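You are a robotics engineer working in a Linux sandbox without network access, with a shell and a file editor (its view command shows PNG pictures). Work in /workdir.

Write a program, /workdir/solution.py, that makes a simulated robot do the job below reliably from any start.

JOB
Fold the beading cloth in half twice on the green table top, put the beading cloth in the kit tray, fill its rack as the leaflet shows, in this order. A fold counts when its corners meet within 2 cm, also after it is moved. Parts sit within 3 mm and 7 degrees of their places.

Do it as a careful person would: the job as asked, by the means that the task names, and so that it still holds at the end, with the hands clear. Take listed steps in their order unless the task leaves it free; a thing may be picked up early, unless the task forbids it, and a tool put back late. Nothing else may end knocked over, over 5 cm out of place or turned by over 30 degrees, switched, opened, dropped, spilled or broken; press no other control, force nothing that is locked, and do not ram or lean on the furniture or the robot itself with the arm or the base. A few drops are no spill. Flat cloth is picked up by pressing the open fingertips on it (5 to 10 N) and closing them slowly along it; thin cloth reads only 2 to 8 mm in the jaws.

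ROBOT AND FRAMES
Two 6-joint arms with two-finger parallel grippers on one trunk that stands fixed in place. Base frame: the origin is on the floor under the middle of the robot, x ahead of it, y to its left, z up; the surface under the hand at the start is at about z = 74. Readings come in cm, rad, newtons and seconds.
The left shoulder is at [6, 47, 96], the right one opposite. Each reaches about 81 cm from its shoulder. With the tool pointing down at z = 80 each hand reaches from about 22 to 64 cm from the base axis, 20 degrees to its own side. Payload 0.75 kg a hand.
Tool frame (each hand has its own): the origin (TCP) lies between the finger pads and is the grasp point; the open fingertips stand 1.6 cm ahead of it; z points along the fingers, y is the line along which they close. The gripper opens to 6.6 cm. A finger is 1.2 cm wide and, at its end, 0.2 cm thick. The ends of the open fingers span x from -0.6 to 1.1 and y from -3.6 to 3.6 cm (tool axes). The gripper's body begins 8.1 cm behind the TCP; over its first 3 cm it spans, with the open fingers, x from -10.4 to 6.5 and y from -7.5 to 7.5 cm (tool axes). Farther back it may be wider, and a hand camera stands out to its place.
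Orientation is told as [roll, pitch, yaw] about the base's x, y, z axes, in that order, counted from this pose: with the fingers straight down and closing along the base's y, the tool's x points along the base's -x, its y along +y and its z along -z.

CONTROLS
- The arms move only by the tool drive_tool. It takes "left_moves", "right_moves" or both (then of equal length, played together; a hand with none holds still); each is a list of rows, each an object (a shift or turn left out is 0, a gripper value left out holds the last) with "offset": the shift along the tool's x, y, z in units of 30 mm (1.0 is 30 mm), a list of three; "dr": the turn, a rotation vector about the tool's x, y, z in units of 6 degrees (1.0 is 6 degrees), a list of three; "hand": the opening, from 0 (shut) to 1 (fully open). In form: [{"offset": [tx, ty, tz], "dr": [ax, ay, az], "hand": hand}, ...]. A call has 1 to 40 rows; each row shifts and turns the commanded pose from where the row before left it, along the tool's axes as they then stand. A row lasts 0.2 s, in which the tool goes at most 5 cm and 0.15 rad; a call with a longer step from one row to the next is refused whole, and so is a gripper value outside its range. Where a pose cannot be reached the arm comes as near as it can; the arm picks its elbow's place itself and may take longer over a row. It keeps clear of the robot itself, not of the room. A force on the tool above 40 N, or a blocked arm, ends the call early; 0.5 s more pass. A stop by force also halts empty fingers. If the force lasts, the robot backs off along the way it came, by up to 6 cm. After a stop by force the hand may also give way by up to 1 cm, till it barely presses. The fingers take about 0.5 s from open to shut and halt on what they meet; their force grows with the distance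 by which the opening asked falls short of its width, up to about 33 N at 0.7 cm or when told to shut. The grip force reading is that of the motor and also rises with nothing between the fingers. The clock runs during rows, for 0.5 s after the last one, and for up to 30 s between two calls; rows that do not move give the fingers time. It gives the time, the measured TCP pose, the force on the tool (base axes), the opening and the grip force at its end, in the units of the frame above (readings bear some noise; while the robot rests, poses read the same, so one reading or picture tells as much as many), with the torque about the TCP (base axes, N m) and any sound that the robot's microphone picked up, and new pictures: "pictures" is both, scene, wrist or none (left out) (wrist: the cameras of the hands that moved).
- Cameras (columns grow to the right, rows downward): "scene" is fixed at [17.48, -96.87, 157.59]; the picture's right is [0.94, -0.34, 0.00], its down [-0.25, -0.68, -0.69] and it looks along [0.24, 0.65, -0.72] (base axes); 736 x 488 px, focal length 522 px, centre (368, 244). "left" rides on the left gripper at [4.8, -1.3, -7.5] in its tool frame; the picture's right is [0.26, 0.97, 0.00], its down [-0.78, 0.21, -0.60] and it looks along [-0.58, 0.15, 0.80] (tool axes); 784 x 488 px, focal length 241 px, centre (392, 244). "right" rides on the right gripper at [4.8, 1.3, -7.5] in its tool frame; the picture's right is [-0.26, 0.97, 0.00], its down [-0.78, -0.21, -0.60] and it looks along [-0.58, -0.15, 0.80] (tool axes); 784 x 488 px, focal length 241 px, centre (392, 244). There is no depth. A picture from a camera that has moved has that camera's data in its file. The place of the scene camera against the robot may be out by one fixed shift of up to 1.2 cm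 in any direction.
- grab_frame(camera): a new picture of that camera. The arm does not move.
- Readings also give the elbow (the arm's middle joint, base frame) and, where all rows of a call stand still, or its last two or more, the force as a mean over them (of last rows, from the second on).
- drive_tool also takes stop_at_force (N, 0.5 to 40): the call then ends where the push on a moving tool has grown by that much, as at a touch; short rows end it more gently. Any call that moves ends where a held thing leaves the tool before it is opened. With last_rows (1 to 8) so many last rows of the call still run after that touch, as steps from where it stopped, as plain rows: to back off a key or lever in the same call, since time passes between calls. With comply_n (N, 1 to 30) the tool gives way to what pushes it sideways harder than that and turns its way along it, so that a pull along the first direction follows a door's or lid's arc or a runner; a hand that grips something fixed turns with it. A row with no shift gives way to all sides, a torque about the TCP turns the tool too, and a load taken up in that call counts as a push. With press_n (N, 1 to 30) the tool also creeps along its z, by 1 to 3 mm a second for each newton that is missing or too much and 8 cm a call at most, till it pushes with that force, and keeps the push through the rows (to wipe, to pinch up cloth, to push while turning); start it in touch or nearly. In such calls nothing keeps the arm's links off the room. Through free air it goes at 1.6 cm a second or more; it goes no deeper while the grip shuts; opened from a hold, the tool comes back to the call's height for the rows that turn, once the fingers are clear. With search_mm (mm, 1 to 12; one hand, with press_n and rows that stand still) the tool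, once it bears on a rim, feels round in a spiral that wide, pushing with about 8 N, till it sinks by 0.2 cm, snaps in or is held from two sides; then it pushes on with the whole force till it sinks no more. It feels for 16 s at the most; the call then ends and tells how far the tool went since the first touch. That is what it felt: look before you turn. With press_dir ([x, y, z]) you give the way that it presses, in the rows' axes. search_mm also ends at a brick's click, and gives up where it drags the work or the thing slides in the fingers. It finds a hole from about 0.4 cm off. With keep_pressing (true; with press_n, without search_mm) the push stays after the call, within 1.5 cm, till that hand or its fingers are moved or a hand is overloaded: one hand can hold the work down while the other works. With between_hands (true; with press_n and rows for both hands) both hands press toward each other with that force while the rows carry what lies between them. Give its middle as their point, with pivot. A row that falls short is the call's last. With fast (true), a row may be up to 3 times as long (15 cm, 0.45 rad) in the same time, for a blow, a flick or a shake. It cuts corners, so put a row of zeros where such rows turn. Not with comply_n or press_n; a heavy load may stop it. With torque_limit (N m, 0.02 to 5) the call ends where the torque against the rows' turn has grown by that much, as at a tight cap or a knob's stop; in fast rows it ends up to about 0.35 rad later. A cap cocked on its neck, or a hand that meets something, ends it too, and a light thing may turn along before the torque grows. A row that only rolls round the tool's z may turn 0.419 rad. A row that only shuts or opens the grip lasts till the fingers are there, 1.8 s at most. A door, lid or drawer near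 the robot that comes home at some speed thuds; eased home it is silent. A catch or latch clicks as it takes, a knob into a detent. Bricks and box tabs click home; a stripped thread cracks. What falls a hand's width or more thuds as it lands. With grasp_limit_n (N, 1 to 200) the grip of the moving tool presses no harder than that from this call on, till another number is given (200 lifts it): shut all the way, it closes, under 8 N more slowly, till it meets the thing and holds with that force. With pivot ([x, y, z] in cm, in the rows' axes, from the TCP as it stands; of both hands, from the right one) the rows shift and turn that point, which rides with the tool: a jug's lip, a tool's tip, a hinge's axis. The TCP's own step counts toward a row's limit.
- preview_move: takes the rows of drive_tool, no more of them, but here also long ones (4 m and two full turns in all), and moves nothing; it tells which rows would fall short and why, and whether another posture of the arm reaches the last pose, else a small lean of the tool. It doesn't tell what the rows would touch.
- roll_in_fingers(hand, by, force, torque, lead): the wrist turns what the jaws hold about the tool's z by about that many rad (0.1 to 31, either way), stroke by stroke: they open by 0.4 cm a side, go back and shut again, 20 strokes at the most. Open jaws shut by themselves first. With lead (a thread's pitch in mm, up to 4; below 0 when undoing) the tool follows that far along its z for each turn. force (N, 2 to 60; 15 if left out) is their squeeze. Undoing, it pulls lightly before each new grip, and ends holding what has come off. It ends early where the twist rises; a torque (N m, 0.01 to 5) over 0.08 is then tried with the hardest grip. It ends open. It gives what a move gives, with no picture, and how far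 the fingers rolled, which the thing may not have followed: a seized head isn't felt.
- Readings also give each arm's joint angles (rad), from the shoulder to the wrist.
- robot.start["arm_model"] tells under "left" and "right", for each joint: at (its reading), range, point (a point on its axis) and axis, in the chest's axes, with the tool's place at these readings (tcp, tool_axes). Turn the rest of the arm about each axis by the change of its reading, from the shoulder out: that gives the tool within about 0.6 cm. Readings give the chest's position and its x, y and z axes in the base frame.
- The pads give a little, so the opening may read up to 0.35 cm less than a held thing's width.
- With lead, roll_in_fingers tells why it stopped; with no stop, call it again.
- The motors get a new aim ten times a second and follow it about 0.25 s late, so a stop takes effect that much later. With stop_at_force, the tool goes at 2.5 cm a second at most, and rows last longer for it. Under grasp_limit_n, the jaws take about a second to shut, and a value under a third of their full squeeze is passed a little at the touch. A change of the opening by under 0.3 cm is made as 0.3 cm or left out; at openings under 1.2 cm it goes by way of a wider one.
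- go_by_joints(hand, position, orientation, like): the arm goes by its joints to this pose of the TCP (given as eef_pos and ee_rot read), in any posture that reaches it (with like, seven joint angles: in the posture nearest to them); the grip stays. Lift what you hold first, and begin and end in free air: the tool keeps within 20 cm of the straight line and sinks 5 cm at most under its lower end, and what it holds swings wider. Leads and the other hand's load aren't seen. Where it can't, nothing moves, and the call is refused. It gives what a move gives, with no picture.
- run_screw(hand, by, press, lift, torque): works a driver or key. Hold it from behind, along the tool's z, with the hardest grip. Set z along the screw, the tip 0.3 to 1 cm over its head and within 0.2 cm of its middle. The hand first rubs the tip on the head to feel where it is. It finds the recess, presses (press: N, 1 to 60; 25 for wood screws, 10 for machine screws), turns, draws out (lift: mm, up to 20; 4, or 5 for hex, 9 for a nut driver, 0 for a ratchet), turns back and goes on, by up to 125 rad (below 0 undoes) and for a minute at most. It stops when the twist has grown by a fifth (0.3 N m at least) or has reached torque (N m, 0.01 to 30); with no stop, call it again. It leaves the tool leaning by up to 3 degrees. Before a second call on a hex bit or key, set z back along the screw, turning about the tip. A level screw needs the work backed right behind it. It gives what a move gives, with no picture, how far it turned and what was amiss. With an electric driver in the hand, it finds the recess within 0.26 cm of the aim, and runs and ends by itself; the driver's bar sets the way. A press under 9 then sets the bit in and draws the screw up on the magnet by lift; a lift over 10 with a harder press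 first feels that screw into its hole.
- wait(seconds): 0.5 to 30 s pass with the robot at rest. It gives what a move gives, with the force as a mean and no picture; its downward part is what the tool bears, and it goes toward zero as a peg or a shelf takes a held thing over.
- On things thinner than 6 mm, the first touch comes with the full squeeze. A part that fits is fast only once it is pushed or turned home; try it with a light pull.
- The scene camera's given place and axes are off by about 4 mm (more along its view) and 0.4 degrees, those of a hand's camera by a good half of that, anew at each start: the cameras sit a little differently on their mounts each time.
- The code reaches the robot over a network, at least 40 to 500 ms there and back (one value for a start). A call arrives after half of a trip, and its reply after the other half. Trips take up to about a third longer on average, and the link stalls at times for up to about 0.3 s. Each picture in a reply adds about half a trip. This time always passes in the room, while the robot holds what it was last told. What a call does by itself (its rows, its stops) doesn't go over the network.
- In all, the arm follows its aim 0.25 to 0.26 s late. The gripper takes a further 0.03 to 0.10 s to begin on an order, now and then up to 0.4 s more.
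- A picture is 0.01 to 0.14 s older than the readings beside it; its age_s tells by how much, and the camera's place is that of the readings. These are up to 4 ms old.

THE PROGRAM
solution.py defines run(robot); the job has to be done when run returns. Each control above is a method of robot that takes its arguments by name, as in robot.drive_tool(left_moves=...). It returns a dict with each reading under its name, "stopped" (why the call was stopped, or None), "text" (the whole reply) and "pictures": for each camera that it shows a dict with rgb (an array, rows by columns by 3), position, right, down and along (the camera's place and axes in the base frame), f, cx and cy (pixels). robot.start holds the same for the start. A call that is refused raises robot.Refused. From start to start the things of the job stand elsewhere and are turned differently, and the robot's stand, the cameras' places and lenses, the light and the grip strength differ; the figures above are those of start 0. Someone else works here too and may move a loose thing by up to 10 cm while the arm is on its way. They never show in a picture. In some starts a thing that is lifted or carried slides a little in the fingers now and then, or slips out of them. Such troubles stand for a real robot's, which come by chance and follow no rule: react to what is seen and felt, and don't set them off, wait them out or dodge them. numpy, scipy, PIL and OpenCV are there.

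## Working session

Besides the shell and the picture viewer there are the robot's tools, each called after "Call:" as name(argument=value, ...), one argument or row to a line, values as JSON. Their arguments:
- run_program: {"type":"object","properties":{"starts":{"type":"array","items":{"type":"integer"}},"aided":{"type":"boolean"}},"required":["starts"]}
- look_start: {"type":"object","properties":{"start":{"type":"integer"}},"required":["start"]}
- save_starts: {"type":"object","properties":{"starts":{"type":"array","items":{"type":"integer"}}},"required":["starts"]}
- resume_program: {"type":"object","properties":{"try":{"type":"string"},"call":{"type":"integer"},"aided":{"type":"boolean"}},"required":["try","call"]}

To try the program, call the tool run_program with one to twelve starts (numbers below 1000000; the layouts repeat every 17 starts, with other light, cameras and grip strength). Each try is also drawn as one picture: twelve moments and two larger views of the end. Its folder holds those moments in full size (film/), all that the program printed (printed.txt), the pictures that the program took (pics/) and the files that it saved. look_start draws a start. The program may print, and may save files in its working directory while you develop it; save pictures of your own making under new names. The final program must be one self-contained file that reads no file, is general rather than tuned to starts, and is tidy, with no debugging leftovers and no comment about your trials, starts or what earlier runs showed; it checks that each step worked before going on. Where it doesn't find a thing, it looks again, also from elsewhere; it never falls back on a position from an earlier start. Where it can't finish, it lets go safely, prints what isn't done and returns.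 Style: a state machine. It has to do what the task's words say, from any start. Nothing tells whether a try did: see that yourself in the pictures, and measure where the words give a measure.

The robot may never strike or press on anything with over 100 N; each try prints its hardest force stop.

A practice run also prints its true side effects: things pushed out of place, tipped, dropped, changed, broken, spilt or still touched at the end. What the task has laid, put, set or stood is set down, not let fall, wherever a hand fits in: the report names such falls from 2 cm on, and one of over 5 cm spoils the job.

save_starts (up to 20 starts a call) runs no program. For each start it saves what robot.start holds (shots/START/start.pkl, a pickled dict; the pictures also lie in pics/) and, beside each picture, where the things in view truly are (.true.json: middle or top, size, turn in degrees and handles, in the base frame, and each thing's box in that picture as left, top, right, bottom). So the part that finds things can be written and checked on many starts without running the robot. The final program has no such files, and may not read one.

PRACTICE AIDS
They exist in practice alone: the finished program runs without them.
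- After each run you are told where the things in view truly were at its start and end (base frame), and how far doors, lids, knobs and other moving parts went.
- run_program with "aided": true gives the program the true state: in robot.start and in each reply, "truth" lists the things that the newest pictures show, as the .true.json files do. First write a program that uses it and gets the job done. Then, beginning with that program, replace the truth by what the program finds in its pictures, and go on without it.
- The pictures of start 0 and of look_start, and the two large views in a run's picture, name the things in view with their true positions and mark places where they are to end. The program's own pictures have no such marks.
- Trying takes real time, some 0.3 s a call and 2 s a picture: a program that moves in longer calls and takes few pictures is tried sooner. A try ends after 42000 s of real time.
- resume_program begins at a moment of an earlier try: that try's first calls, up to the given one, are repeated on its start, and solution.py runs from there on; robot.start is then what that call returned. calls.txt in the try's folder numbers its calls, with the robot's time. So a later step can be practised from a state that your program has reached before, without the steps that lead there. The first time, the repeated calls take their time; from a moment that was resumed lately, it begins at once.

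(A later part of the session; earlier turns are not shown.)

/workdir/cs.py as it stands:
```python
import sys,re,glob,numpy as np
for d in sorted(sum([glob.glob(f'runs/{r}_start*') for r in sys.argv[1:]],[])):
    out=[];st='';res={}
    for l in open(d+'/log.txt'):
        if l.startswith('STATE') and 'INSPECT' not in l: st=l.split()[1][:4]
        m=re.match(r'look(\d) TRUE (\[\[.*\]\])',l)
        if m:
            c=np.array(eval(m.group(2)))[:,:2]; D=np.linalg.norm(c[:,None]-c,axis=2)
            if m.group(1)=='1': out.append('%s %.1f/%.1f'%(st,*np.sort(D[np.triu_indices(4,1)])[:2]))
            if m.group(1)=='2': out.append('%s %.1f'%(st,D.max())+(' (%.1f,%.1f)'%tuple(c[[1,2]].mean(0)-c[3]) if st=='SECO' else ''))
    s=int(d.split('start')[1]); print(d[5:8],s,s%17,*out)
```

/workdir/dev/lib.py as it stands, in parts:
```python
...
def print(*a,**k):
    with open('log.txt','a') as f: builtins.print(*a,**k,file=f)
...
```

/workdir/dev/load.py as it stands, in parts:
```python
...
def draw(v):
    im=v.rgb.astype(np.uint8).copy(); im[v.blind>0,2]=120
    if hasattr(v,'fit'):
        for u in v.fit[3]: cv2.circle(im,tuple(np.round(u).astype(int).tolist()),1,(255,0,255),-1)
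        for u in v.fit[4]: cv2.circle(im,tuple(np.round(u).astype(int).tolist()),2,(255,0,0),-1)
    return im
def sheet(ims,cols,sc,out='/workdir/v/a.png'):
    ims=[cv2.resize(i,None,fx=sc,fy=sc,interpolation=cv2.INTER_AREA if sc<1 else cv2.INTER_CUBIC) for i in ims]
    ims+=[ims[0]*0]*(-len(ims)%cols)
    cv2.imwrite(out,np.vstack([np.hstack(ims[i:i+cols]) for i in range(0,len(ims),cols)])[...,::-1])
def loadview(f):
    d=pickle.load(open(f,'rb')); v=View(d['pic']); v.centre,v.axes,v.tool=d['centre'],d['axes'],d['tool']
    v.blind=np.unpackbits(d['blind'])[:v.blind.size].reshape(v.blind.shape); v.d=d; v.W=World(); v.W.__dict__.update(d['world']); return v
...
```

Call:
run_program(
  starts=[8000,8001,8002,8003,8004,8005,8006,8008,8010,8013,8017,8018],
  aided=true,
)

```text
start 8000: the program ran to its end; ended at 146 s after 61 calls; force stops 0; side effects: none; picture: runs/048_start8000/film.png
truly, at the start (base frame, cm): beading cloth middle [51.6, 9.9, 74.1], its own corners [[33.6, 25.4, 74.1], [36.2, -6.9, 74.1], [68.5, -4.9, 74.1], [65.9, 27.3, 74.1]], 100% lying open; green table top top [59.5, 8.0, 74.0], turned -90.0 degrees; kit tray top [55.0, -25.5, 74.5], turned -90.0 degrees; sample tube middle [44.2, 35.5, 77.2], turned 123.0 degrees; sample tube middle [41.8, 28.5, 77.2], turned 164.0 degrees; sample tube middle [56.7, 31.7, 77.2], turned -134.0 degrees; needle case middle [33.1, 35.3, 77.2], turned -56.0 degrees; thread bobbin middle [35.2, 27.9, 75.1], turned 140.0 degrees; thread bobbin middle [59.7, 55.6, 75.1], turned 47.0 degrees; beeswax cake middle [36.7, 45.4, 75.7], turned -88.0 degrees; kit tray middle [51.0, -25.5, 77.5], turned -90.0 degrees
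truly, at the end (base frame, cm): beading cloth middle [51.0, 10.4, 74.2], its own corners [[39.1, 27.2, 74.1], [35.4, -4.7, 74.1], [67.3, -4.3, 74.1], [63.1, 27.7, 74.1]], 91% lying open; green table top top [59.5, 8.0, 74.0], turned -90.0 degrees; kit tray top [55.0, -25.5, 74.5], turned -90.0 degrees; sample tube middle [44.2, 35.5, 77.2], turned 123.0 degrees; sample tube middle [41.8, 28.5, 77.2], turned 164.0 degrees; sample tube middle [56.7, 31.7, 77.2], turned -134.0 degrees; needle case middle [33.1, 35.3, 77.2], turned -56.0 degrees; thread bobbin middle [35.2, 27.9, 75.1], turned 140.0 degrees; thread bobbin middle [59.7, 55.6, 75.1], turned 47.0 degrees; beeswax cake middle [36.7, 45.4, 75.7], turned -88.0 degrees; kit tray middle [51.0, -25.5, 77.5], turned -90.0 degrees
Stopping: the step 'recover' keeps failing.
Not done: fold the cloth twice with its corners together, put the cloth in the tray, put the red tube in the rack, put the green tube in the rack, put the blue tube in the rack, put the needle case in the rack, put the purple bobbin in the rack, put the black bobbin in the rack, put the wax in the rack.

start 8001: the program ran to its end; ended at 585 s after 249 calls; force stops 0; side effects: none; picture: runs/048_start8001/film.png
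truly, at the start (base frame, cm): beading cloth middle [49.6, 0.0, 74.1], its own corners [[32.2, 16.0, 74.1], [33.8, -16.3, 74.1], [66.1, -15.3, 74.1], [64.5, 16.9, 74.1]], 100% lying open; green table top top [59.5, -2.0, 74.0], turned -90.0 degrees; kit tray top [55.0, -35.5, 74.5], turned -90.0 degrees; sample tube middle [58.2, 32.4, 77.2], turned -90.0 degrees; sample tube middle [47.4, 26.0, 77.2], turned 60.0 degrees; sample tube middle [41.1, 42.5, 77.2], turned -151.0 degrees; needle case middle [42.4, 28.0, 77.2], turned -74.0 degrees; thread bobbin middle [36.5, 36.3, 75.1], turned 29.0 degrees; thread bobbin middle [63.4, 44.1, 75.1], turned 97.0 degrees; beeswax cake middle [38.1, 26.0, 75.7], turned -96.0 degrees; kit tray middle [51.0, -35.5, 77.5], turned -90.0 degrees
truly, at the end (base frame, cm): beading cloth middle [53.5, -35.5, 75.0], its own corners [[45.0, -27.8, 74.7], [45.5, -28.2, 74.9], [45.3, -28.9, 75.1], [45.7, -28.2, 74.6]], 27% lying open; green table top top [59.5, -2.0, 74.0], turned -90.0 degrees; kit tray top [55.0, -35.5, 74.5], turned -90.0 degrees; sample tube middle [38.4, -25.5, 77.8], turned -104.0 degrees; sample tube middle [38.4, -29.4, 77.8], turned 55.0 degrees; sample tube middle [38.5, -33.2, 77.8], turned -178.0 degrees; needle case middle [38.6, -37.0, 77.8], turned -53.0 degrees; thread bobbin middle [38.5, -40.7, 77.5], turned 14.0 degrees; thread bobbin middle [38.4, -40.7, 79.7], turned 68.0 degrees; beeswax cake middle [38.5, -45.0, 76.3], turned -100.0 degrees; kit tray middle [51.0, -35.5, 77.5], turned -90.0 degrees
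The job is done.

start 8002: the program ran to its end; ended at 578 s after 250 calls; force stops 0; side effects: none; picture: runs/048_start8002/film.png
truly, at the start (base frame, cm): beading cloth middle [38.5, -6.9, 74.1], its own corners [[20.7, 8.8, 74.1], [22.9, -23.5, 74.1], [55.2, -21.9, 74.1], [53.0, 10.3, 74.1]], 100% lying open; green table top top [49.5, -7.0, 74.0], turned -90.0 degrees; kit tray top [45.0, -40.5, 74.5], turned -90.0 degrees; sample tube middle [52.0, 35.1, 77.2], turned 145.0 degrees; sample tube middle [37.5, 31.7, 77.2], turned -78.0 degrees; sample tube middle [56.3, 22.1, 77.2], turned -84.0 degrees; needle case middle [26.5, 13.1, 77.2], turned -75.0 degrees; thread bobbin middle [36.5, 18.6, 75.1], turned 109.0 degrees; thread bobbin middle [37.9, 14.0, 75.1], turned 4.0 degrees; beeswax cake middle [45.7, 24.8, 75.7], turned 29.0 degrees; kit tray middle [41.0, -40.5, 77.5], turned -90.0 degrees; leaflet middle [69.3, -39.0, 87.3], turned -91.0 degrees
truly, at the end (base frame, cm): beading cloth middle [44.4, -41.0, 75.0], its own corners [[36.1, -33.2, 74.8], [36.4, -33.4, 74.9], [36.7, -33.9, 75.1], [36.8, -33.8, 74.6]], 26% lying open; green table top top [49.5, -7.0, 74.0], turned -90.0 degrees; kit tray top [45.0, -40.5, 74.5], turned -90.0 degrees; sample tube middle [28.6, -30.5, 77.8], turned 129.0 degrees; sample tube middle [28.5, -34.5, 77.8], turned -79.0 degrees; sample tube middle [28.5, -38.4, 77.8], turned -85.0 degrees; needle case middle [28.5, -42.0, 77.8], turned -46.0 degrees; thread bobbin middle [28.5, -45.8, 77.5], turned 123.0 degrees; thread bobbin middle [28.5, -45.8, 79.7], turned 34.0 degrees; beeswax cake middle [28.5, -50.1, 76.3], turned 28.0 degrees; kit tray middle [41.0, -40.5,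 77.5], turned -90.0 degrees; leaflet middle [69.3, -39.0, 87.3], turned -91.0 degrees
The job is done.

start 8003: the program ran to its end; ended at 532 s after 244 calls; force stops 0; side effects: none; picture: runs/048_start8003/film.png
truly, at the start (base frame, cm): beading cloth middle [46.6, 9.9, 74.1], its own corners [[28.6, 25.4, 74.1], [31.2, -6.9, 74.1], [63.5, -4.9, 74.1], [60.9, 27.3, 74.1]], 100% lying open; green table top top [54.5, 8.0, 74.0], turned -90.0 degrees; kit tray top [50.0, -25.5, 74.5], turned -90.0 degrees; sample tube middle [63.4, 32.3, 77.2], turned -65.0 degrees; sample tube middle [36.7, 34.4, 77.2], turned 143.0 degrees; sample tube middle [28.7, 40.2, 77.2], turned -104.0 degrees; needle case middle [35.3, 43.7, 77.2], turned -66.0 degrees; thread bobbin middle [43.2, 38.9, 75.1], turned -78.0 degrees; thread bobbin middle [30.2, 34.4, 75.1], turned 158.0 degrees; beeswax cake middle [59.2, 39.1, 75.7], turned -39.0 degrees; kit tray middle [46.0, -25.5, 77.5], turned -90.0 degrees
truly, at the end (base frame, cm): beading cloth middle [48.6, -26.5, 75.0], its own corners [[40.7, -18.6, 74.8], [40.4, -19.1, 74.9], [40.4, -19.6, 75.2], [41.1, -19.2, 74.6]], 27% lying open; green table top top [54.5, 8.0, 74.0], turned -90.0 degrees; kit tray top [50.0, -25.5, 74.5], turned -90.0 degrees; sample tube middle [33.6, -15.4, 77.8], turned -81.0 degrees; sample tube middle [33.6, -19.4, 77.8], turned 128.0 degrees; sample tube middle [33.5, -23.2, 77.8], turned -120.0 degrees; needle case middle [33.6, -26.9, 77.8], turned -93.0 degrees; thread bobbin middle [33.5, -30.8, 77.5], turned -91.0 degrees; thread bobbin middle [33.5, -30.7, 79.7], turned 164.0 degrees; beeswax cake middle [33.6, -35.1, 76.3], turned -54.0 degrees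; kit tray middle [46.0, -25.5, 77.5], turned -90.0 degrees; leaflet middle [74.5, -28.5, 87.3], turned -89.0 degrees
The job is done.

start 8004: the program ran to its end; ended at 534 s after 258 calls; force stops 0; side effects: none; picture: runs/048_start8004/film.png
truly, at the start (base frame, cm): beading cloth middle [44.4, 4.0, 74.1], its own corners [[26.0, 18.9, 74.1], [29.6, -13.3, 74.1], [61.8, -10.2, 74.1], [58.1, 21.9, 74.1]], 100% lying open; green table top top [54.5, 3.0, 74.0], turned -90.0 degrees; kit tray top [50.0, -30.5, 74.5], turned -90.0 degrees; sample tube middle [50.7, 27.8, 77.2], turned 141.0 degrees; sample tube middle [29.4, 45.4, 77.2], turned 98.0 degrees; sample tube middle [34.8, 40.0, 77.2], turned -113.0 degrees; needle case middle [32.0, 23.4, 77.2], turned -117.0 degrees; thread bobbin middle [44.7, 44.1, 75.1], turned -136.0 degrees; thread bobbin middle [50.5, 37.8, 75.1], turned 80.0 degrees; beeswax cake middle [37.8, 28.7, 75.7], turned 38.0 degrees; kit tray middle [46.0, -30.5, 77.5], turned -90.0 degrees
truly, at the end (base frame, cm): beading cloth middle [48.5, -30.4, 75.0], its own corners [[40.2, -22.8, 74.7], [40.2, -23.5, 75.0], [40.3, -24.1, 75.1], [40.6, -23.0, 74.6]], 27% lying open; green table top top [54.5, 3.0, 74.0], turned -90.0 degrees; kit tray top [50.0, -30.5, 74.5], turned -90.0 degrees; sample tube middle [33.5, -20.7, 77.8], turned 141.0 degrees; sample tube middle [33.5, -24.5, 77.8], turned 68.0 degrees; sample tube middle [33.5, -28.3, 77.8], turned -128.0 degrees; needle case middle [33.5, -32.0, 77.8], turned -101.0 degrees; thread bobbin middle [33.5, -35.8, 77.5], turned -179.0 degrees; thread bobbin middle [33.5, -35.8, 79.7], turned 64.0 degrees; beeswax cake middle [33.5, -39.9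, 76.3], turned 38.0 degrees; kit tray middle [46.0, -30.5, 77.5], turned -90.0 degrees; leaflet middle [74.7, -32.8, 87.3], turned -90.0 degrees
The job is done.

start 8005: the program ran to its end; ended at 529 s after 252 calls; force stops 0; side effects: none; picture: runs/048_start8005/film.png
truly, at the start (base frame, cm): beading cloth middle [46.3, -4.5, 74.1], its own corners [[27.9, 10.4, 74.1], [31.5, -21.8, 74.1], [63.7, -18.7, 74.1], [60.0, 13.4, 74.1]], 100% lying open; green table top top [54.5, -2.0, 74.0], turned -90.0 degrees; kit tray top [50.0, -35.5, 74.5], turned -90.0 degrees; sample tube middle [50.8, 26.3, 77.2], turned 79.0 degrees; sample tube middle [30.0, 39.1, 77.2], turned -110.0 degrees; sample tube middle [56.5, 24.2, 77.2], turned 105.0 degrees; needle case middle [45.8, 22.3, 77.2], turned -90.0 degrees; thread bobbin middle [60.4, 32.4, 75.1], turned 180.0 degrees; thread bobbin middle [49.6, 36.2, 75.1], turned -59.0 degrees; beeswax cake middle [39.6, 41.2, 75.7], turned 174.0 degrees; kit tray middle [46.0, -35.5, 77.5], turned -90.0 degrees
truly, at the end (base frame, cm): beading cloth middle [49.0, -36.4, 75.0], its own corners [[41.3, -28.4, 74.8], [41.0, -28.9, 74.9], [41.0, -29.2, 75.1], [41.7, -29.0, 74.6]], 27% lying open; green table top top [54.5, -2.0, 74.0], turned -90.0 degrees; kit tray top [50.0, -35.6, 74.5], turned -90.0 degrees; sample tube middle [33.5, -25.5, 77.8], turned 78.0 degrees; sample tube middle [33.5, -29.4, 77.8], turned -126.0 degrees; sample tube middle [33.5, -33.4, 77.8], turned 105.0 degrees; needle case middle [33.5, -37.1, 77.8], turned -91.0 degrees; thread bobbin middle [33.4, -40.8, 77.5], turned 164.0 degrees; thread bobbin middle [33.4, -40.8, 79.7], turned -77.0 degrees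; beeswax cake middle [33.4, -45.1, 76.3], turned 161.0 degrees; kit tray middle [46.0, -35.6, 77.5], turned -90.0 degrees
The job is done.

start 8006: the program ran to its end; ended at 518 s after 243 calls; force stops 0; side effects: none; picture: runs/048_start8006/film.png
truly, at the start (base frame, cm): beading cloth middle [40.2, 5.6, 74.1], its own corners [[23.6, 22.4, 74.1], [23.6, -9.9, 74.1], [55.9, -10.5, 74.1], [55.9, 21.8, 74.1]], 100% lying open; green table top top [49.5, 3.0, 74.0], turned -90.0 degrees; kit tray top [45.0, -30.5, 74.5], turned -90.0 degrees; sample tube middle [30.8, 23.7, 77.2], turned -73.0 degrees; sample tube middle [32.5, 41.9, 77.2], turned 15.0 degrees; sample tube middle [29.0, 32.2, 77.2], turned 11.0 degrees; needle case middle [26.1, 36.3, 77.2], turned -105.0 degrees; thread bobbin middle [46.3, 28.8, 75.1], turned 165.0 degrees; thread bobbin middle [49.0, 47.4, 75.1], turned 49.0 degrees; beeswax cake middle [37.5, 50.8, 75.7], turned -109.0 degrees; kit tray middle [41.0, -30.5, 77.5], turned -90.0 degrees
truly, at the end (base frame, cm): beading cloth middle [43.4, -30.6, 75.0], its own corners [[35.2, -22.8, 74.8], [35.5, -23.2, 74.9], [35.4, -23.9, 75.1], [35.8, -23.2, 74.6]], 27% lying open; green table top top [49.5, 3.0, 74.0], turned -90.0 degrees; kit tray top [45.1, -30.6, 74.5], turned -90.0 degrees; sample tube middle [28.5, -20.7, 77.8], turned -58.0 degrees; sample tube middle [28.6, -24.5, 77.8], turned 2.0 degrees; sample tube middle [28.5, -28.4, 77.8], turned 12.0 degrees; needle case middle [28.7, -32.1, 77.8], turned -103.0 degrees; thread bobbin middle [28.7, -35.9, 77.5], turned 165.0 degrees; thread bobbin middle [28.6, -35.9, 79.7], turned 20.0 degrees; beeswax cake middle [28.7, -40.2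, 76.3], turned -156.0 degrees; kit tray middle [41.1, -30.6, 77.5], turned -90.0 degrees; leaflet middle [69.9, -32.0, 87.3], turned -90.0 degrees
The job is done.

start 8008: the program ran to its end; ended at 489 s after 231 calls; force stops 0; side effects: none; picture: runs/048_start8008/film.png
truly, at the start (base frame, cm): beading cloth middle [43.1, -0.8, 74.1], its own corners [[25.3, 14.8, 74.1], [27.6, -17.5, 74.1], [59.9, -15.7, 74.1], [57.5, 16.5, 74.1]], 100% lying open; green table top top [54.5, -2.0, 74.0], turned -90.0 degrees; kit tray top [50.0, -35.5, 74.5], turned -90.0 degrees; sample tube middle [45.4, 28.0, 77.2], turned -21.0 degrees; sample tube middle [46.6, 37.7, 77.2], turned -137.0 degrees; sample tube middle [60.1, 34.9, 77.2], turned 57.0 degrees; needle case middle [29.8, 27.4, 77.2], turned -75.0 degrees; thread bobbin middle [39.8, 34.6, 75.1], turned -140.0 degrees; thread bobbin middle [30.2, 40.5, 75.1], turned 169.0 degrees; beeswax cake middle [35.4, 22.7, 75.7], turned -44.0 degrees; kit tray middle [46.0, -35.5, 77.5], turned -90.0 degrees
truly, at the end (base frame, cm): beading cloth middle [48.6, -35.9, 75.0], its own corners [[40.3, -28.2, 74.8], [40.7, -28.5, 74.9], [40.8, -29.0, 75.2], [40.7, -28.5, 74.6]], 26% lying open; green table top top [54.5, -2.0, 74.0], turned -90.0 degrees; kit tray top [50.0, -35.5, 74.5], turned -90.0 degrees; sample tube middle [33.4, -25.5, 77.8], turned -21.0 degrees; sample tube middle [33.4, -29.3, 77.8], turned -152.0 degrees; sample tube middle [33.6, -33.3, 77.8], turned 43.0 degrees; needle case middle [33.4, -37.0, 77.8], turned -60.0 degrees; thread bobbin middle [33.5, -40.7, 77.5], turned -154.0 degrees; thread bobbin middle [33.4, -40.7, 79.7], turned 154.0 degrees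; beeswax cake middle [33.5, -45.0, 76.3], turned -28.0 degrees; kit tray middle [46.0, -35.5, 77.5], turned -90.0 degrees
The job is done.

start 8010: the program ran to its end; ended at 538 s after 242 calls; force stops 0; side effects: none; picture: runs/048_start8010/film.png
truly, at the start (base frame, cm): beading cloth middle [45.4, -3.2, 74.1], its own corners [[26.7, 11.4, 74.1], [30.9, -20.7, 74.1], [63.0, -17.2, 74.1], [58.8, 14.9, 74.1]], 100% lying open; green table top top [54.5, -2.0, 74.0], turned -90.0 degrees; kit tray top [50.0, -35.5, 74.5], turned -90.0 degrees; sample tube middle [42.2, 32.1, 77.2], turned 40.0 degrees; sample tube middle [35.0, 19.2, 77.2], turned -174.0 degrees; sample tube middle [40.8, 19.1, 77.2], turned 44.0 degrees; needle case middle [33.6, 35.0, 77.2], turned -117.0 degrees; thread bobbin middle [35.0, 44.6, 75.1], turned 138.0 degrees; thread bobbin middle [48.4, 41.5, 75.1], turned -67.0 degrees; beeswax cake middle [30.6, 26.5, 75.7], turned -24.0 degrees; kit tray middle [46.0, -35.5, 77.5], turned -90.0 degrees
truly, at the end (base frame, cm): beading cloth middle [49.1, -35.4, 75.0], its own corners [[40.7, -27.8, 74.8], [41.0, -28.1, 74.9], [41.1, -28.8, 75.1], [41.1, -28.3, 74.6]], 27% lying open; green table top top [54.5, -2.0, 74.0], turned -90.0 degrees; kit tray top [50.1, -35.5, 74.5], turned -90.0 degrees; sample tube middle [33.6, -25.5, 77.8], turned 23.0 degrees; sample tube middle [33.6, -29.6, 77.8], turned -162.0 degrees; sample tube middle [33.6, -33.4, 77.8], turned 54.0 degrees; needle case middle [33.6, -37.1, 77.8], turned -103.0 degrees; thread bobbin middle [33.6, -40.9, 77.5], turned 108.0 degrees; thread bobbin middle [33.5, -40.8, 79.7], turned -84.0 degrees; beeswax cake middle [33.6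, -45.1, 76.3], turned -11.0 degrees; kit tray middle [46.1, -35.5, 77.5], turned -90.0 degrees
The job is done.

start 8013: the program ran to its end; ended at 534 s after 253 calls; force stops 0; side effects: none; picture: runs/048_start8013/film.png
truly, at the start (base frame, cm): beading cloth middle [49.6, 0.8, 74.1], its own corners [[32.3, 16.8, 74.1], [33.8, -15.5, 74.1], [66.1, -14.5, 74.1], [64.5, 17.7, 74.1]], 100% lying open; green table top top [59.5, 3.0, 74.0], turned -90.0 degrees; kit tray top [55.0, -30.5, 74.5], turned -90.0 degrees; sample tube middle [60.6, 35.7, 77.2], turned -172.0 degrees; sample tube middle [32.8, 32.9, 77.2], turned -83.0 degrees; sample tube middle [41.4, 51.8, 77.2], turned -52.0 degrees; needle case middle [38.1, 35.2, 77.2], turned -90.0 degrees; thread bobbin middle [56.8, 44.3, 75.1], turned 25.0 degrees; thread bobbin middle [52.5, 27.3, 75.1], turned -8.0 degrees; beeswax cake middle [34.6, 40.2, 75.7], turned -114.0 degrees; kit tray middle [51.0, -30.5, 77.5], turned -90.0 degrees
truly, at the end (base frame, cm): beading cloth middle [54.1, -30.4, 75.0], its own corners [[46.1, -22.5, 74.8], [46.1, -23.1, 75.0], [45.9, -23.8, 75.2], [46.5, -22.8, 74.6]], 26% lying open; green table top top [59.5, 3.0, 74.0], turned -90.0 degrees; kit tray top [55.1, -30.5, 74.5], turned -90.0 degrees; sample tube middle [38.6, -20.6, 77.8], turned 173.0 degrees; sample tube middle [38.5, -24.4, 77.8], turned -74.0 degrees; sample tube middle [38.6, -28.3, 77.8], turned -82.0 degrees; needle case middle [38.6, -32.1, 77.8], turned -102.0 degrees; thread bobbin middle [38.6, -35.8, 77.5], turned -5.0 degrees; thread bobbin middle [38.6, -35.8, 79.7], turned -10.0 degrees; beeswax cake middle [38.7, -40.1, 76.3], turned -128.0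 degrees; kit tray middle [51.1, -30.5, 77.5], turned -90.0 degrees
The job is done.

start 8017: the program ran to its end; ended at 603 s after 239 calls; force stops 0; side effects: none; picture: runs/048_start8017/film.png
truly, at the start (base frame, cm): beading cloth middle [51.6, 9.9, 74.1], its own corners [[33.6, 25.4, 74.1], [36.2, -6.9, 74.1], [68.5, -4.9, 74.1], [65.9, 27.3, 74.1]], 100% lying open; kit tray top [55.0, -25.5, 74.5], turned -90.0 degrees; sample tube middle [44.2, 35.5, 77.2], turned 123.0 degrees; sample tube middle [41.8, 28.5, 77.2], turned 164.0 degrees; sample tube middle [56.7, 31.7, 77.2], turned -134.0 degrees; needle case middle [33.1, 35.3, 77.2], turned -56.0 degrees; thread bobbin middle [35.2, 27.9, 75.1], turned 140.0 degrees; thread bobbin middle [59.7, 55.6, 75.1], turned 47.0 degrees; beeswax cake middle [36.7, 45.4, 75.7], turned -88.0 degrees; kit tray middle [51.0, -25.5, 77.5], turned -90.0 degrees
truly, at the end (base frame, cm): beading cloth middle [53.2, -25.7, 75.0], its own corners [[44.8, -18.1, 74.7], [45.1, -18.6, 74.9], [45.0, -19.2, 75.2], [45.4, -18.3, 74.6]], 27% lying open; green table top top [59.5, 8.0, 74.0], turned -90.0 degrees; kit tray top [55.0, -25.5, 74.5], turned -90.0 degrees; sample tube middle [38.5, -15.4, 77.8], turned 108.0 degrees; sample tube middle [38.5, -19.4, 77.8], turned 164.0 degrees; sample tube middle [38.5, -23.3, 77.8], turned -148.0 degrees; needle case middle [38.6, -27.0, 77.8], turned -56.0 degrees; thread bobbin middle [38.5, -30.7, 77.5], turned 141.0 degrees; thread bobbin middle [38.5, -30.7, 79.7], turned 3.0 degrees; beeswax cake middle [38.5, -35.0, 76.3], turned -118.0 degrees; kit tray middle [51.0, -25.5, 77.5], turned -90.0 degrees
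The job is done.

start 8018: the program ran to its end; ended at 541 s after 244 calls; force stops 0; side effects: none; picture: runs/048_start8018/film.png
truly, at the start (base frame, cm): beading cloth middle [49.6, 0.0, 74.1], its own corners [[32.2, 16.0, 74.1], [33.8, -16.3, 74.1], [66.1, -15.3, 74.1], [64.5, 16.9, 74.1]], 100% lying open; green table top top [59.5, -2.0, 74.0], turned -90.0 degrees; kit tray top [55.0, -35.5, 74.5], turned -90.0 degrees; sample tube middle [58.2, 32.4, 77.2], turned -90.0 degrees; sample tube middle [47.4, 26.0, 77.2], turned 60.0 degrees; sample tube middle [41.1, 42.5, 77.2], turned -151.0 degrees; needle case middle [42.4, 28.0, 77.2], turned -74.0 degrees; thread bobbin middle [36.5, 36.3, 75.1], turned 29.0 degrees; thread bobbin middle [63.4, 44.1, 75.1], turned 97.0 degrees; beeswax cake middle [38.1, 26.0, 75.7], turned -96.0 degrees; kit tray middle [51.0, -35.5, 77.5], turned -90.0 degrees
truly, at the end (base frame, cm): beading cloth middle [53.4, -35.7, 75.0], its own corners [[44.9, -28.2, 74.7], [45.3, -28.6, 74.9], [45.1, -29.2, 75.1], [45.5, -28.4, 74.6]], 27% lying open; green table top top [59.5, -2.0, 74.0], turned -90.0 degrees; kit tray top [55.0, -35.5, 74.5], turned -90.0 degrees; sample tube middle [38.5, -25.3, 77.8], turned -105.0 degrees; sample tube middle [38.4, -29.4, 77.8], turned 60.0 degrees; sample tube middle [38.5, -33.2, 77.8], turned -179.0 degrees; needle case middle [38.5, -36.9, 77.8], turned -73.0 degrees; thread bobbin middle [38.4, -40.6, 77.5], turned 13.0 degrees; thread bobbin middle [38.3, -40.6, 79.7], turned 67.0 degrees; beeswax cake middle [38.3, -45.0, 76.3], turned -96.0 degrees; kit tray middle [51.0, -35.5, 77.5], turned -90.0 degrees
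The job is done.
```

```bash
cd /workdir; grep -vE "settle|held\?" runs/048_start8000/log.txt | cut -c1-260 | head -110; python3 cs.py 048
```

```text
STATE CALIBRATE 
  [1] t1.0 w3 n1 l [ 31.68  27.37 105.89] 0.69 F-0.6 T0.12 o6.59 g0.1 r [ 28.1   -6.56 105.74] -1.03 F2.1 T0.06 o6.59 g0.1 pictures 
STATE FIND_TRAY 
     view left (62, 62, 66) 0 0.00 [-0.38 -0.19  0.05] [-1.66  2.74  1.67] [0. 0. 0.]
     view right (26, 26, 64) 0 0.00 [ 0.02 -0.2   0.37] [ 1.07  1.09 -1.72] [0. 0. 0.]
  [2] t5.6 w9 n11 l [33.23 20.2  96.15] 0.08 F2.4 T0.01 o6.59 g0.1 r [ 27.88 -26.78  95.93] 0.41 F0.6 T0.06 o6.59 g0.1 pictures 
     view left (54, 54, 68) 0 0.00 [-0.02  0.03  0.05] [0.02 0.15 0.03] [0. 0. 0.]
     view right (17, 17, 68) 0 0.00 [ 0.02 -0.06 -0.01] [ 0.05 -0.1   0.5 ] [0. 0. 0.]
tray score 401 [ 34.25 -25.6   -0.  ]
tray score 263 [34.87 11.84  0.07]
tray score 241 [35.47  1.61  0.17]
tray score 218 [ 62.28 -18.92  -0.  ]
tray score 113 [57.77 -9.87 -0.42]
     view right (138, 145, 229) 75 0.75 [-0.24 -0.01  0.2 ] [ 0.41  0.53 -0.35] [ 0.5   0.08 -0.01]
table [59.09  7.95 -0.  ] tray [ 34.75 -25.51  -0.01]
STATE FIRST_FOLD 
  [3] t10.9 w18 n13 l [50.74 22.91 87.65] -0.45 F-0.2 T-0.06 o4.2 g0.1 r [51.68 -5.44 87.46] 0.49 F0.5 T0.11 o4.2 g0.1 pictures 
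     view left (22, 24, 99) 0 0.00 [-0.07 -0.17  0.12] [-0.06  0.18  0.43] [-0.01  0.14  0.  ]
     view right (59, 59, 71) 0 0.00 [-0.36  0.15 -0.4 ] [-0.95 -0.18  0.27] [-0.   -0.03  0.01]
own left [65.23 27.1  74.1 ] [32.92 24.67 74.1 ] [ True  True] [49.21 24.04 74.1 ]
own right [68.23 -4.64 74.1 ] [35.92 -4.73 74.1 ] [ True False] [52.08 -4.78 74.1 ]
  [4] t14.3 w20 n9 l [49.61 24.17 77.26] 0.22 F2.4 T0.13 o4.2 g0.1 r [51.67 -4.94 76.68] 0.44 F2.8 T-0.09 o4.2 g0.1 
  [5] t16.4 w24 n5 l [49.25 23.86 76.76] 0.02 F3.7 T0.12 o4.2 g0.1 r [52.24 -5.37 76.65] 0.16 F2.7 T-0.01 o4.2 g0.1 
  [6] t18.5 w30 n5 l [49.27 23.86 75.65] 0.27 F8.1 T0.29 o4.21 g0.3 r [52.64 -4.99 75.95] -0.36 F8.1 T-0.18 o4.21 g0.1 press_n press_dir 
  [7] t20.7 w40 n6 l [49.27 23.88 75.63] 0.14 F10.5 T0.10 o4.2 g0.0 r [52.89 -4.72 75.98] -0.83 F10.6 T-0.15 o4.21 g0.4 press_n press_dir comply_n 
  [8] t24.4 w64 n13 l [49.32 23.85 75.65] -0.14 F8.8 T-0.02 o0.25 g6.2 r [52.87 -4.54 75.95] -0.92 F9.5 T-0.13 o0.27 g7.6 press_n press_dir pictures 
     view left (14, 14, 14) 0 0.00 [-0.08  0.04  0.05] [-0.2  -0.06 -0.22] [ 0.01 -0.09 -0.  ]
EVEN left 23.8 6.6
  [9] t38.8 w165 n16 l [49.6  23.87 75.63] 0.31 F8.9 T0.50 o6.57 g0.1 r [53.35 -4.66 76.02] -1.42 F8.6 T-0.39 o6.52 g0.0 press_n press_dir 
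  [10] t40.6 w173 n4 l [48.64 24.35 81.44] -2.48 F-4.2 T-0.09 o6.59 g0.0 r [52.51 -5.31 80.58] 1.66 F-3.7 T0.03 o6.55 g0.0 
STATE INSPECT_CLOTH 
  [11] t45.0 w177 n17 l [35.67 26.39 98.19] 0.87 F0.4 T0.06 o0.0 g24.7 r [35.32 -7.73 99.14] 0.06 F-3.0 T-0.11 o0.0 g22.4 pictures 
     view left (67, 67, 76) 0 0.00 [ 0.05  0.24 -0.13] [-0.02  0.08 -0.24] [-0.03 -0.14  0.  ]
     view right (207, 207, 233) 100 0.93 [ 0.16 -0.13  0.02] [ 0.19  0.1  -0.21] [0.11 0.07 0.  ]
CLOTH 0 [31.72 33.73] 8.4 0.4 877 [50.95 11.48 74.1 ] [51.51  9.25 74.1 ] [1 1 1 1]
look0 TRUE [[39.1, 27.2, 74.1], [35.4, -4.7, 74.1], [67.3, -4.3, 74.1], [63.1, 27.7, 74.1]] 76.2 0.91
STATE FLATTEN 
SHORT left [-0.02 -4.18 -9.44] [-1.29 -0.65 -0.02] [0.506, 0.168, 0.0, 2.049, 0.0, 0.614, 1.389] t: 48.0 left_eef_pos: [41.79, 27.16, 87.52] left_ee_rot: [-0.306, -0.056, 0.894] left_wrist_force: [1.1, -1.4, 2.5] left_torque: [0.08, 0.01, -0.13] left_opening: 
  [12] t48.0 w179 n11 l [41.77 27.73 87.36] -14.82 F2.5 T-0.05 o0.0 g24.3 r [41.11 -1.03 94.57] 0.92 F-1.6 T-0.06 o0.0 g22.2 
EVENT the left arm fell short
STATE RECOVER 
  [13] t49.7 w180 n2 l [41.79 27.75 87.12] -14.86 F2.0 T0.03 o4.2 g0.0 
  [14] t51.0 w181 n1 l [41.72 27.82 87.08] -14.69 F0.2 T0.10 o4.2 g0.1 
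  [15] t53.3 w183 n2 r [41.25 -1.03 94.83] 1.02 F0.5 T0.05 o4.2 g0.1 
  [16] t54.7 w184 n1 r [41.08 -1.18 93.28] -0.04 F-3.0 T-0.09 o4.2 g0.2 
STATE INSPECT_CLOTH 
  [17] t57.3 w187 n8 l [34.75 28.9  98.15] 1.26 F-4.5 T0.13 o0.0 g25.2 r [35.38 -5.9  97.88] -0.93 F2.2 T0.10 o0.0 g24.8 pictures 
     view left (66, 66, 74) 0 0.00 [-0.02  0.07 -0.06] [-0.04  0.07 -0.18] [-0.   -0.03  0.  ]
     view right (204, 205, 231) 98 0.90 [ 0.02 -0.    0.04] [ 0.21  0.06 -0.12] [-0.01  0.01  0.  ]
CLOTH 0 [31.43 33.52] 8.3 0.7 874 [50.84 11.45 74.1 ] [50.95 11.48 74.1 ] [1 1 1 1]
look0 TRUE [[39.1, 27.2, 74.1], [35.4, -4.7, 74.1], [67.3, -4.3, 74.1], [63.1, 27.7, 74.1]] 76.2 0.91
STATE FLATTEN 
SHORT left [ -0.12  -4.29 -10.02] [-0.8   0.62 -0.94] [0.51, 0.147, 0.0, 2.061, -0.017, 0.602, 1.422] t: 60.4 left_eef_pos: [41.83, 27.21, 88.12] left_ee_rot: [-0.328, -0.063, 0.911] left_wrist_force: [0.7, -0.7, 2.7] left_torque: [0.03, 0.1, -0.05] left_openi
  [18] t60.4 w190 n11 l [41.78 27.85 87.9 ] -16.03 F2.7 T-0.10 o0.0 g25.4 r [41.34 -1.08 92.34] -0.20 F0.3 T-0.01 o0.0 g24.4 
EVENT the left arm fell short
STATE RECOVER 
  [19] t62.1 w191 n2 l [41.76 27.88 87.8 ] -15.93 F2.4 T0.03 o4.16 g0.0 
  [20] t63.3 w192 n1 l [41.75 27.9  87.78] -15.88 F2.7 T0.02 o4.16 g0.1 
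  [21] t65.4 w194 n2 r [41.37 -1.11 92.78] 0.07 F2.2 T-0.01 o4.16 g0.1 
  [22] t66.8 w195 n1 r [41.46 -1.08 91.92] -0.32 F-0.6 T0.09 o4.16 g0.1 
STATE INSPECT_CLOTH 
  [23] t69.4 w198 n8 l [34.74 28.78 97.92] 1.50 F-4.5 T0.13 o0.0 g24.4 r [35.28 -5.81 97.69] -0.81 F0.8 T0.08 o0.0 g26.1 pictures 
     view left (66, 67, 73) 0 0.00 [-0.04  0.02 -0.04] [-0.03  0.08 -0.12] [-0.   -0.01 -0.  ]
     view right (207, 207, 232) 101 0.90 [0.02 0.02 0.08] [ 0.2   0.09 -0.11] [-0.02 -0.   -0.  ]
CLOTH 0 [31.43 33.34] 8.1 0.7 876 [50.88 11.46 74.1 ] [50.84 11.45 74.1 ] [1 1 1 1]
look0 TRUE [[39.1, 27.2, 74.1], [35.4, -4.7, 74.1], [67.3, -4.3, 74.1], [63.1, 27.7, 74.1]] 76.2 0.91
STATE FLATTEN 
SHORT left [-0.1  -4.06 -9.85] [-1.08  0.27 -0.74] [0.515, 0.155, 0.0, 2.053, -0.019, 0.611, 1.426] t: 72.3 left_eef_pos: [41.81, 27.03, 87.96] left_ee_rot: [-0.32, -0.063, 0.908] left_wrist_force: [1.2, -0.5, 3.1] left_torque: [0.04, 0.07, -0.04] left_opening
  [24] t72.3 w201 n11 l [41.71 27.67 87.72] -15.60 F3.1 T-0.08 o0.0 g24.0 r [41.31 -1.   92.36] -0.38 F0.7 T-0.10 o0.0 g25.6 
EVENT the left arm fell short
STATE RECOVER 
  [25] t74.0 w202 n2 l [41.69 27.72 87.62] -15.54 F2.8 T0.03 o4.16 g0.0 
  [26] t75.2 w203 n1 l [41.69 27.73 87.6 ] -15.48 F1.4 T0.02 o4.16 g0.2 
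  [27] t77.3 w205 n2 r [41.3  -1.01 92.76] -0.10 F1.5 T-0.07 o4.17 g0.1 
  [28] t78.5 w206 n1 r [41.42 -0.95 92.51] 0.01 F1.5 T0.12 o4.17 g0.0 
STATE INSPECT_CLOTH 
  [29] t81.1 w209 n8 l [34.94 29.07 98.22] 0.70 F-3.7 T0.12 o0.0 g25.8 r [35.45 -5.75 97.76] -0.87 F2.3 T0.06 o0.0 g26.0 pictures 
     view left (65, 65, 74) 0 0.00 [-0.02  0.   -0.03] [-0.05  0.06 -0.1 ] [ 0. -0.  0.]
     view right (205, 205, 231) 101 0.91 [0.03 0.01 0.08] [ 0.15  0.1  -0.03] [-0.01  0.   -0.  ]
CLOTH 0 [31.51 34.01] 8.1 0.8 880 [50.83 11.49 74.1 ] [50.88 11.46 74.1 ] [1 1 1 1]
look0 TRUE [[39.1, 27.2, 74.1], [35.4, -4.7, 74.1], [67.3, -4.3, 74.1], [63.1, 27.7, 74.1]] 76.2 0.91
STATE FLATTEN 
SHORT left [-0.39 -4.37 -9.84] [-0.77  0.29 -0.47] [0.499, 0.157, 0.0, 2.051, -0.005, 0.606, 1.396] t: 84.0 left_eef_pos: [42.11, 27.34, 87.95] left_ee_rot: [-0.323, -0.059, 0.904] left_wrist_force: [1.8, 0.2, 2.6] left_torque: [0.03, 0.05, -0.03] left_opening
  [30] t84.0 w212 n11 l [41.99 27.94 87.7 ] -15.86 F2.6 T-0.06 o0.0 g25.4 r [41.42 -0.99 92.56] 0.03 F-0.1 T-0.05 o0.0 g25.8 
EVENT the left arm fell short
STATE RECOVER 
  [31] t86.0 w213 n2 l [42.01 27.99 87.54] -15.84 F1.9 T0.10 o4.17 g0.1 
  [32] t87.2 w214 n1 l [42.   28.   87.53] -15.79 F1.2 T0.08 o4.17 g0.1 
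  [33] t89.5 w216 n2 r [41.46 -0.98 92.06] -0.32 F-2.6 T0.03 o4.16 g0.0 
  [34] t90.7 w217 n1 r [41.46 -1.06 91.29] -0.87 F-1.3 T0.03 o4.16 g0.0 
STATE INSPECT_CLOTH 
  [35] t93.3 w220 n8 l [34.79 28.89 97.92] 0.88 F-4.0 T0.15 o0.0 g23.9 r [35.12 -5.77 98.41] -0.36 F1.6 T0.05 o0.0 g25.4 pictures 
     view left (68, 68, 74) 0 0.00 [ 0.    0.01 -0.01] [ 0.04  0.06 -0.08] [-0. -0.  0.]
     view right (207, 207, 233) 100 0.90 [0.02 0.02 0.03] [ 0.09  0.1  -0.07] [-0.01 -0.   -0.  ]
CLOTH 0 [31.53 33.73] 8.1 0.8 878 [50.87 11.48 74.1 ] [50.83 11.49 74.1 ] [1 1 1 1]
look0 TRUE [[39.1, 27.2, 74.1], [35.4, -4.7, 74.1], [67.3, -4.3, 74.1], [63.1, 27.7, 74.1]] 76.2 0.91
STATE FLATTEN 
SHORT left [-0.34 -4.21 -9.85] [-1.11  0.34 -0.59] [0.508, 0.159, 0.0, 2.047, -0.016, 0.607, 1.414] t: 96.3 left_eef_pos: [42.08, 27.13, 87.95] left_ee_rot: [-0.321, -0.063, 0.906] left_wrist_force: [0.2, -1.7, 2.1] left_torque: [0.03, 0.15, -0.03] left_openin
  [36] t96.3 w223 n11 l [41.96 27.77 87.7 ] -15.67 F2.1 T-0.14 o0.0 g24.2 r [41.45 -0.82 92.67] 0.14 F0.8 T-0.06 o0.0 g25.7 
EVENT the left arm fell short
STATE RECOVER 
  [37] t98.1 w224 n2 l [41.96 27.8  87.62] -15.55 F1.1 T0.06 o4.16 g0.0 
  [38] t99.3 w225 n1 l [41.95 27.81 87.6 ] -15.55 F3.1 T0.00 o4.16 g0.0 
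  [39] t101.3 w227 n2 r [41.49 -0.78 91.59] -0.24 F-0.9 T0.15 o4.19 g0.1 
  [40] t102.5 w228 n1 r [41.5  -0.79 91.6 ] -0.24 F-2.0 T0.13 o4.19 g0.1 
STATE INSPECT_CLOTH 
  [41] t105.1 w231 n8 l [34.68 29.11 98.04] 0.61 F-4.5 T0.12 o0.0 g24.0 r [35.28 -5.85 99.38] -0.01 F1.8 T-0.08 o0.0 g26.0 pictures 
     view left (67, 67, 73) 0 0.00 [0.   0.02 0.01] [-0.01  0.04 -0.02] [-0. -0. -0.]
     view right (202, 204, 234) 90 0.84 [ 0.03  0.02 -0.03] [ 0.08 -0.01 -0.06] [ 0.01  0.01 -0.  ]
CLOTH 0 [31.45 33.79] 8.1 0.8 878 [50.85 11.48 74.1 ] [50.87 11.48 74.1 ] [1 1 1 1]
048 8000 10
048 8001 11 FIRS 0.9/1.0 SECO 1.0 (0.0,0.5) MAKE 1.1 STOW 1.1
048 8002 12 FIRS 0.9/0.9 SECO 0.9 (0.1,0.7) STOW 0.9
048 8003 13 FIRS 0.9/0.9 SECO 1.1 (-0.6,0.7) MAKE 1.1 STOW 1.1
048 8004 14 FIRS 0.9/0.9 SECO 1.0 (0.0,0.0) MAKE 1.1 STOW 1.3
048 8005 15 FIRS 0.8/0.9 SECO 1.1 (-0.6,0.6) MAKE 1.1 STOW 1.0
048 8006 16 FIRS 0.9/1.0 SECO 1.0 (-0.1,0.8) MAKE 1.0 STOW 1.2
048 8008 1 FIRS 0.7/0.9 SECO 0.9 (0.2,0.6) MAKE 0.8 STOW 0.9
048 8010 3 FIRS 0.8/1.0 SECO 1.1 (0.3,0.9) MAKE 1.1 STOW 1.1
048 8013 6 FIRS 0.9/1.0 SECO 0.9 (-0.3,0.3) MAKE 0.9 MAKE 0.8 STOW 1.2
048 8017 10 FIRS 0.9/1.0 SECO 1.0 (0.0,0.5) MAKE 0.9 STOW 1.1
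048 8018 11 FIRS 0.8/1.1 SECO 0.9 (-0.1,0.4) MAKE 0.9 STOW 1.1
```

```bash
cd /workdir; cat > t68.py <<'EOF'
exec(open('dev/load.py').read())
ims=[draw(loadview(f)) for f in sys.argv[1:]]
sheet(ims,2,0.85)
EOF
ls runs/048_start8000/v0[01]*; ls runs/047_start7004/v00*; python3 t68.py runs/048_start8000/v003_left.pkl runs/048_start8000/v008_left.pkl runs/048_start8000/v011_left.pkl runs/048_start8017/v008_left.pkl; python3 - <<'EOF'
import pickle
st=pickle.load(open('/workdir/shots/0/start.pkl','rb'))
for j in st['arm_model']['left']['joints'] if 'joints' in st['arm_model']['left'] else st['arm_model']['left']: print(j)
EOF
sed -n 12,13p runs/048_start8000/calls.txt | cut -c1-400
```

```text
runs/048_start8000/v001_left.pkl
runs/048_start8000/v001_right.pkl
runs/048_start8000/v002_left.pkl
runs/048_start8000/v002_right.pkl
runs/048_start8000/v003_left.pkl
runs/048_start8000/v003_right.pkl
runs/048_start8000/v008_left.pkl
runs/048_start8000/v011_left.pkl
runs/048_start8000/v011_right.pkl
runs/048_start8000/v017_left.pkl
runs/048_start8000/v017_right.pkl
runs/047_start7004/v001_left.pkl
runs/047_start7004/v001_right.pkl
runs/047_start7004/v002_left.pkl
runs/047_start7004/v002_right.pkl
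runs/047_start7004/v003_left.pkl
runs/047_start7004/v003_right.pkl
runs/047_start7004/v008_left.pkl
at
range
point
axis
slides
tcp
tool_axes
12 48.0 s drive_tool
13 49.7 s drive_toolTraceback (most recent call last):
  File "/workdir/t68.py", line 2, in <module>
    ims=[draw(loadview(f)) for f in sys.argv[1:]]
              ~~~~~~~~^^^
  File "<string>", line 26, in loadview
FileNotFoundError: [Errno 2] No such file or directory: 'runs/048_start8017/v008_left.pkl'
```

View /workdir/v/a.png

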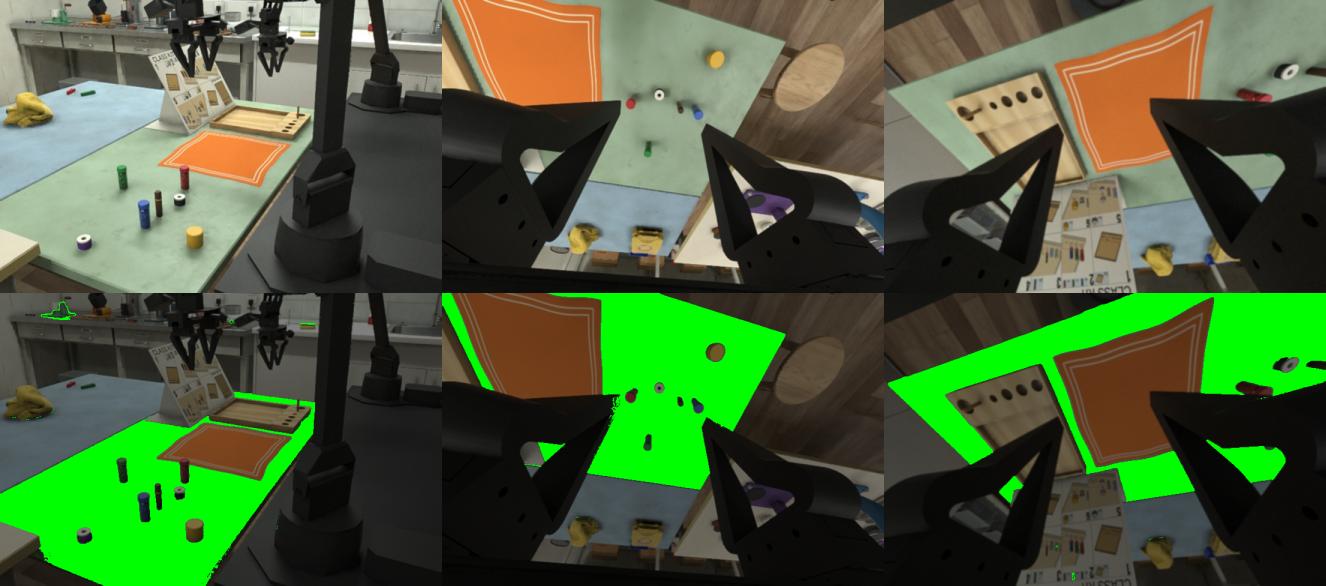

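```bash
cd /workdir; python3 t68.py runs/048_start8000/v008_left.pkl runs/048_start8000/v011_left.pkl runs/047_start7004/v008_left.pkl runs/048_start8001/v008_left.pkl; python3 - <<'EOF'
import pickle
st=pickle.load(open('/workdir/shots/0/start.pkl','rb'))
print(st['arm_model']['left']['range'])
EOF
grep -h "fall short" runs/04[378]*/log.txt | cut -c1-200
```

```text
[[-3.05433, 3.05433], [-1.81514, 1.22173], [0.0, 0.0], [0.03491, 3.10669], [-3.05433, 3.05433], [-1.8326, 2.19911], [-3.05433, 3.05433]]
PREVIEW left hand would fall short: row 5, 6, 7 (row 5: the arm is stretched; short by 0.9 cm and 0.279 rad; another posture of the arm reaches the last pose)
PREVIEW right hand would fall short: row 13, 14 (row 13: the arm would meet the robot's body; short by 1.6 cm and 0.0 rad; no clear posture reaches the last pose from here)
PREVIEW right hand would fall short: row 13, 14 (row 13: the arm would meet the robot's body; short by 2.8 cm and 0.0 rad; no clear posture reaches the last pose from here)
PREVIEW right hand would fall short: row 8 (row 8: the arm would meet the robot's body; short by 3.8 cm and 0.0 rad; no clear posture reaches the last pose from here; it does with the tool turned by [
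PREVIEW right hand would fall short: row 9, 10, 11 (row 9: the arm would meet the robot's body; short by 0.3 cm and 0.0 rad; another posture of the arm reaches the last pose)
PREVIEW right hand would fall short: row 10, 11, 12 (row 10: the arm would meet the robot's body; short by 1.3 cm and 0.0 rad; another posture of the arm reaches the last pose)
PREVIEW right hand would fall short: row 10, 11, 12 (row 10: the arm would meet the robot's body; short by 2.2 cm and 0.0 rad; another posture of the arm reaches the last pose)Traceback (most recent call last):
  File "/workdir/t68.py", line 2, in <module>
    ims=[draw(loadview(f)) for f in sys.argv[1:]]
              ~~~~~~~~^^^
  File "<string>", line 26, in loadview
FileNotFoundError: [Errno 2] No such file or directory: 'runs/048_start8001/v008_left.pkl'
```

View /workdir/v/a.png

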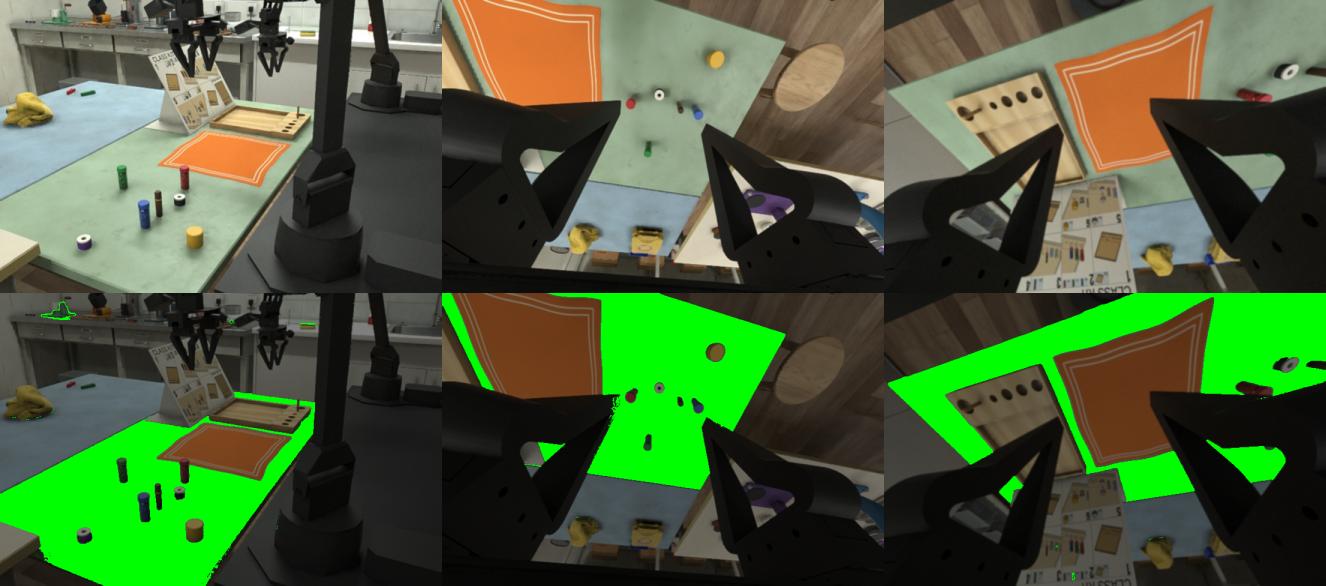

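```bash
cd /workdir; python3 t68.py runs/048_start8000/v008_left.pkl runs/048_start8000/v011_left.pkl runs/047_start7004/v008_left.pkl $(ls runs/048_start8001/v00[5-9]_left.pkl runs/048_start8001/v010_left.pkl 2>/dev/null | head -1) && echo drawn
```

```text
drawn
```

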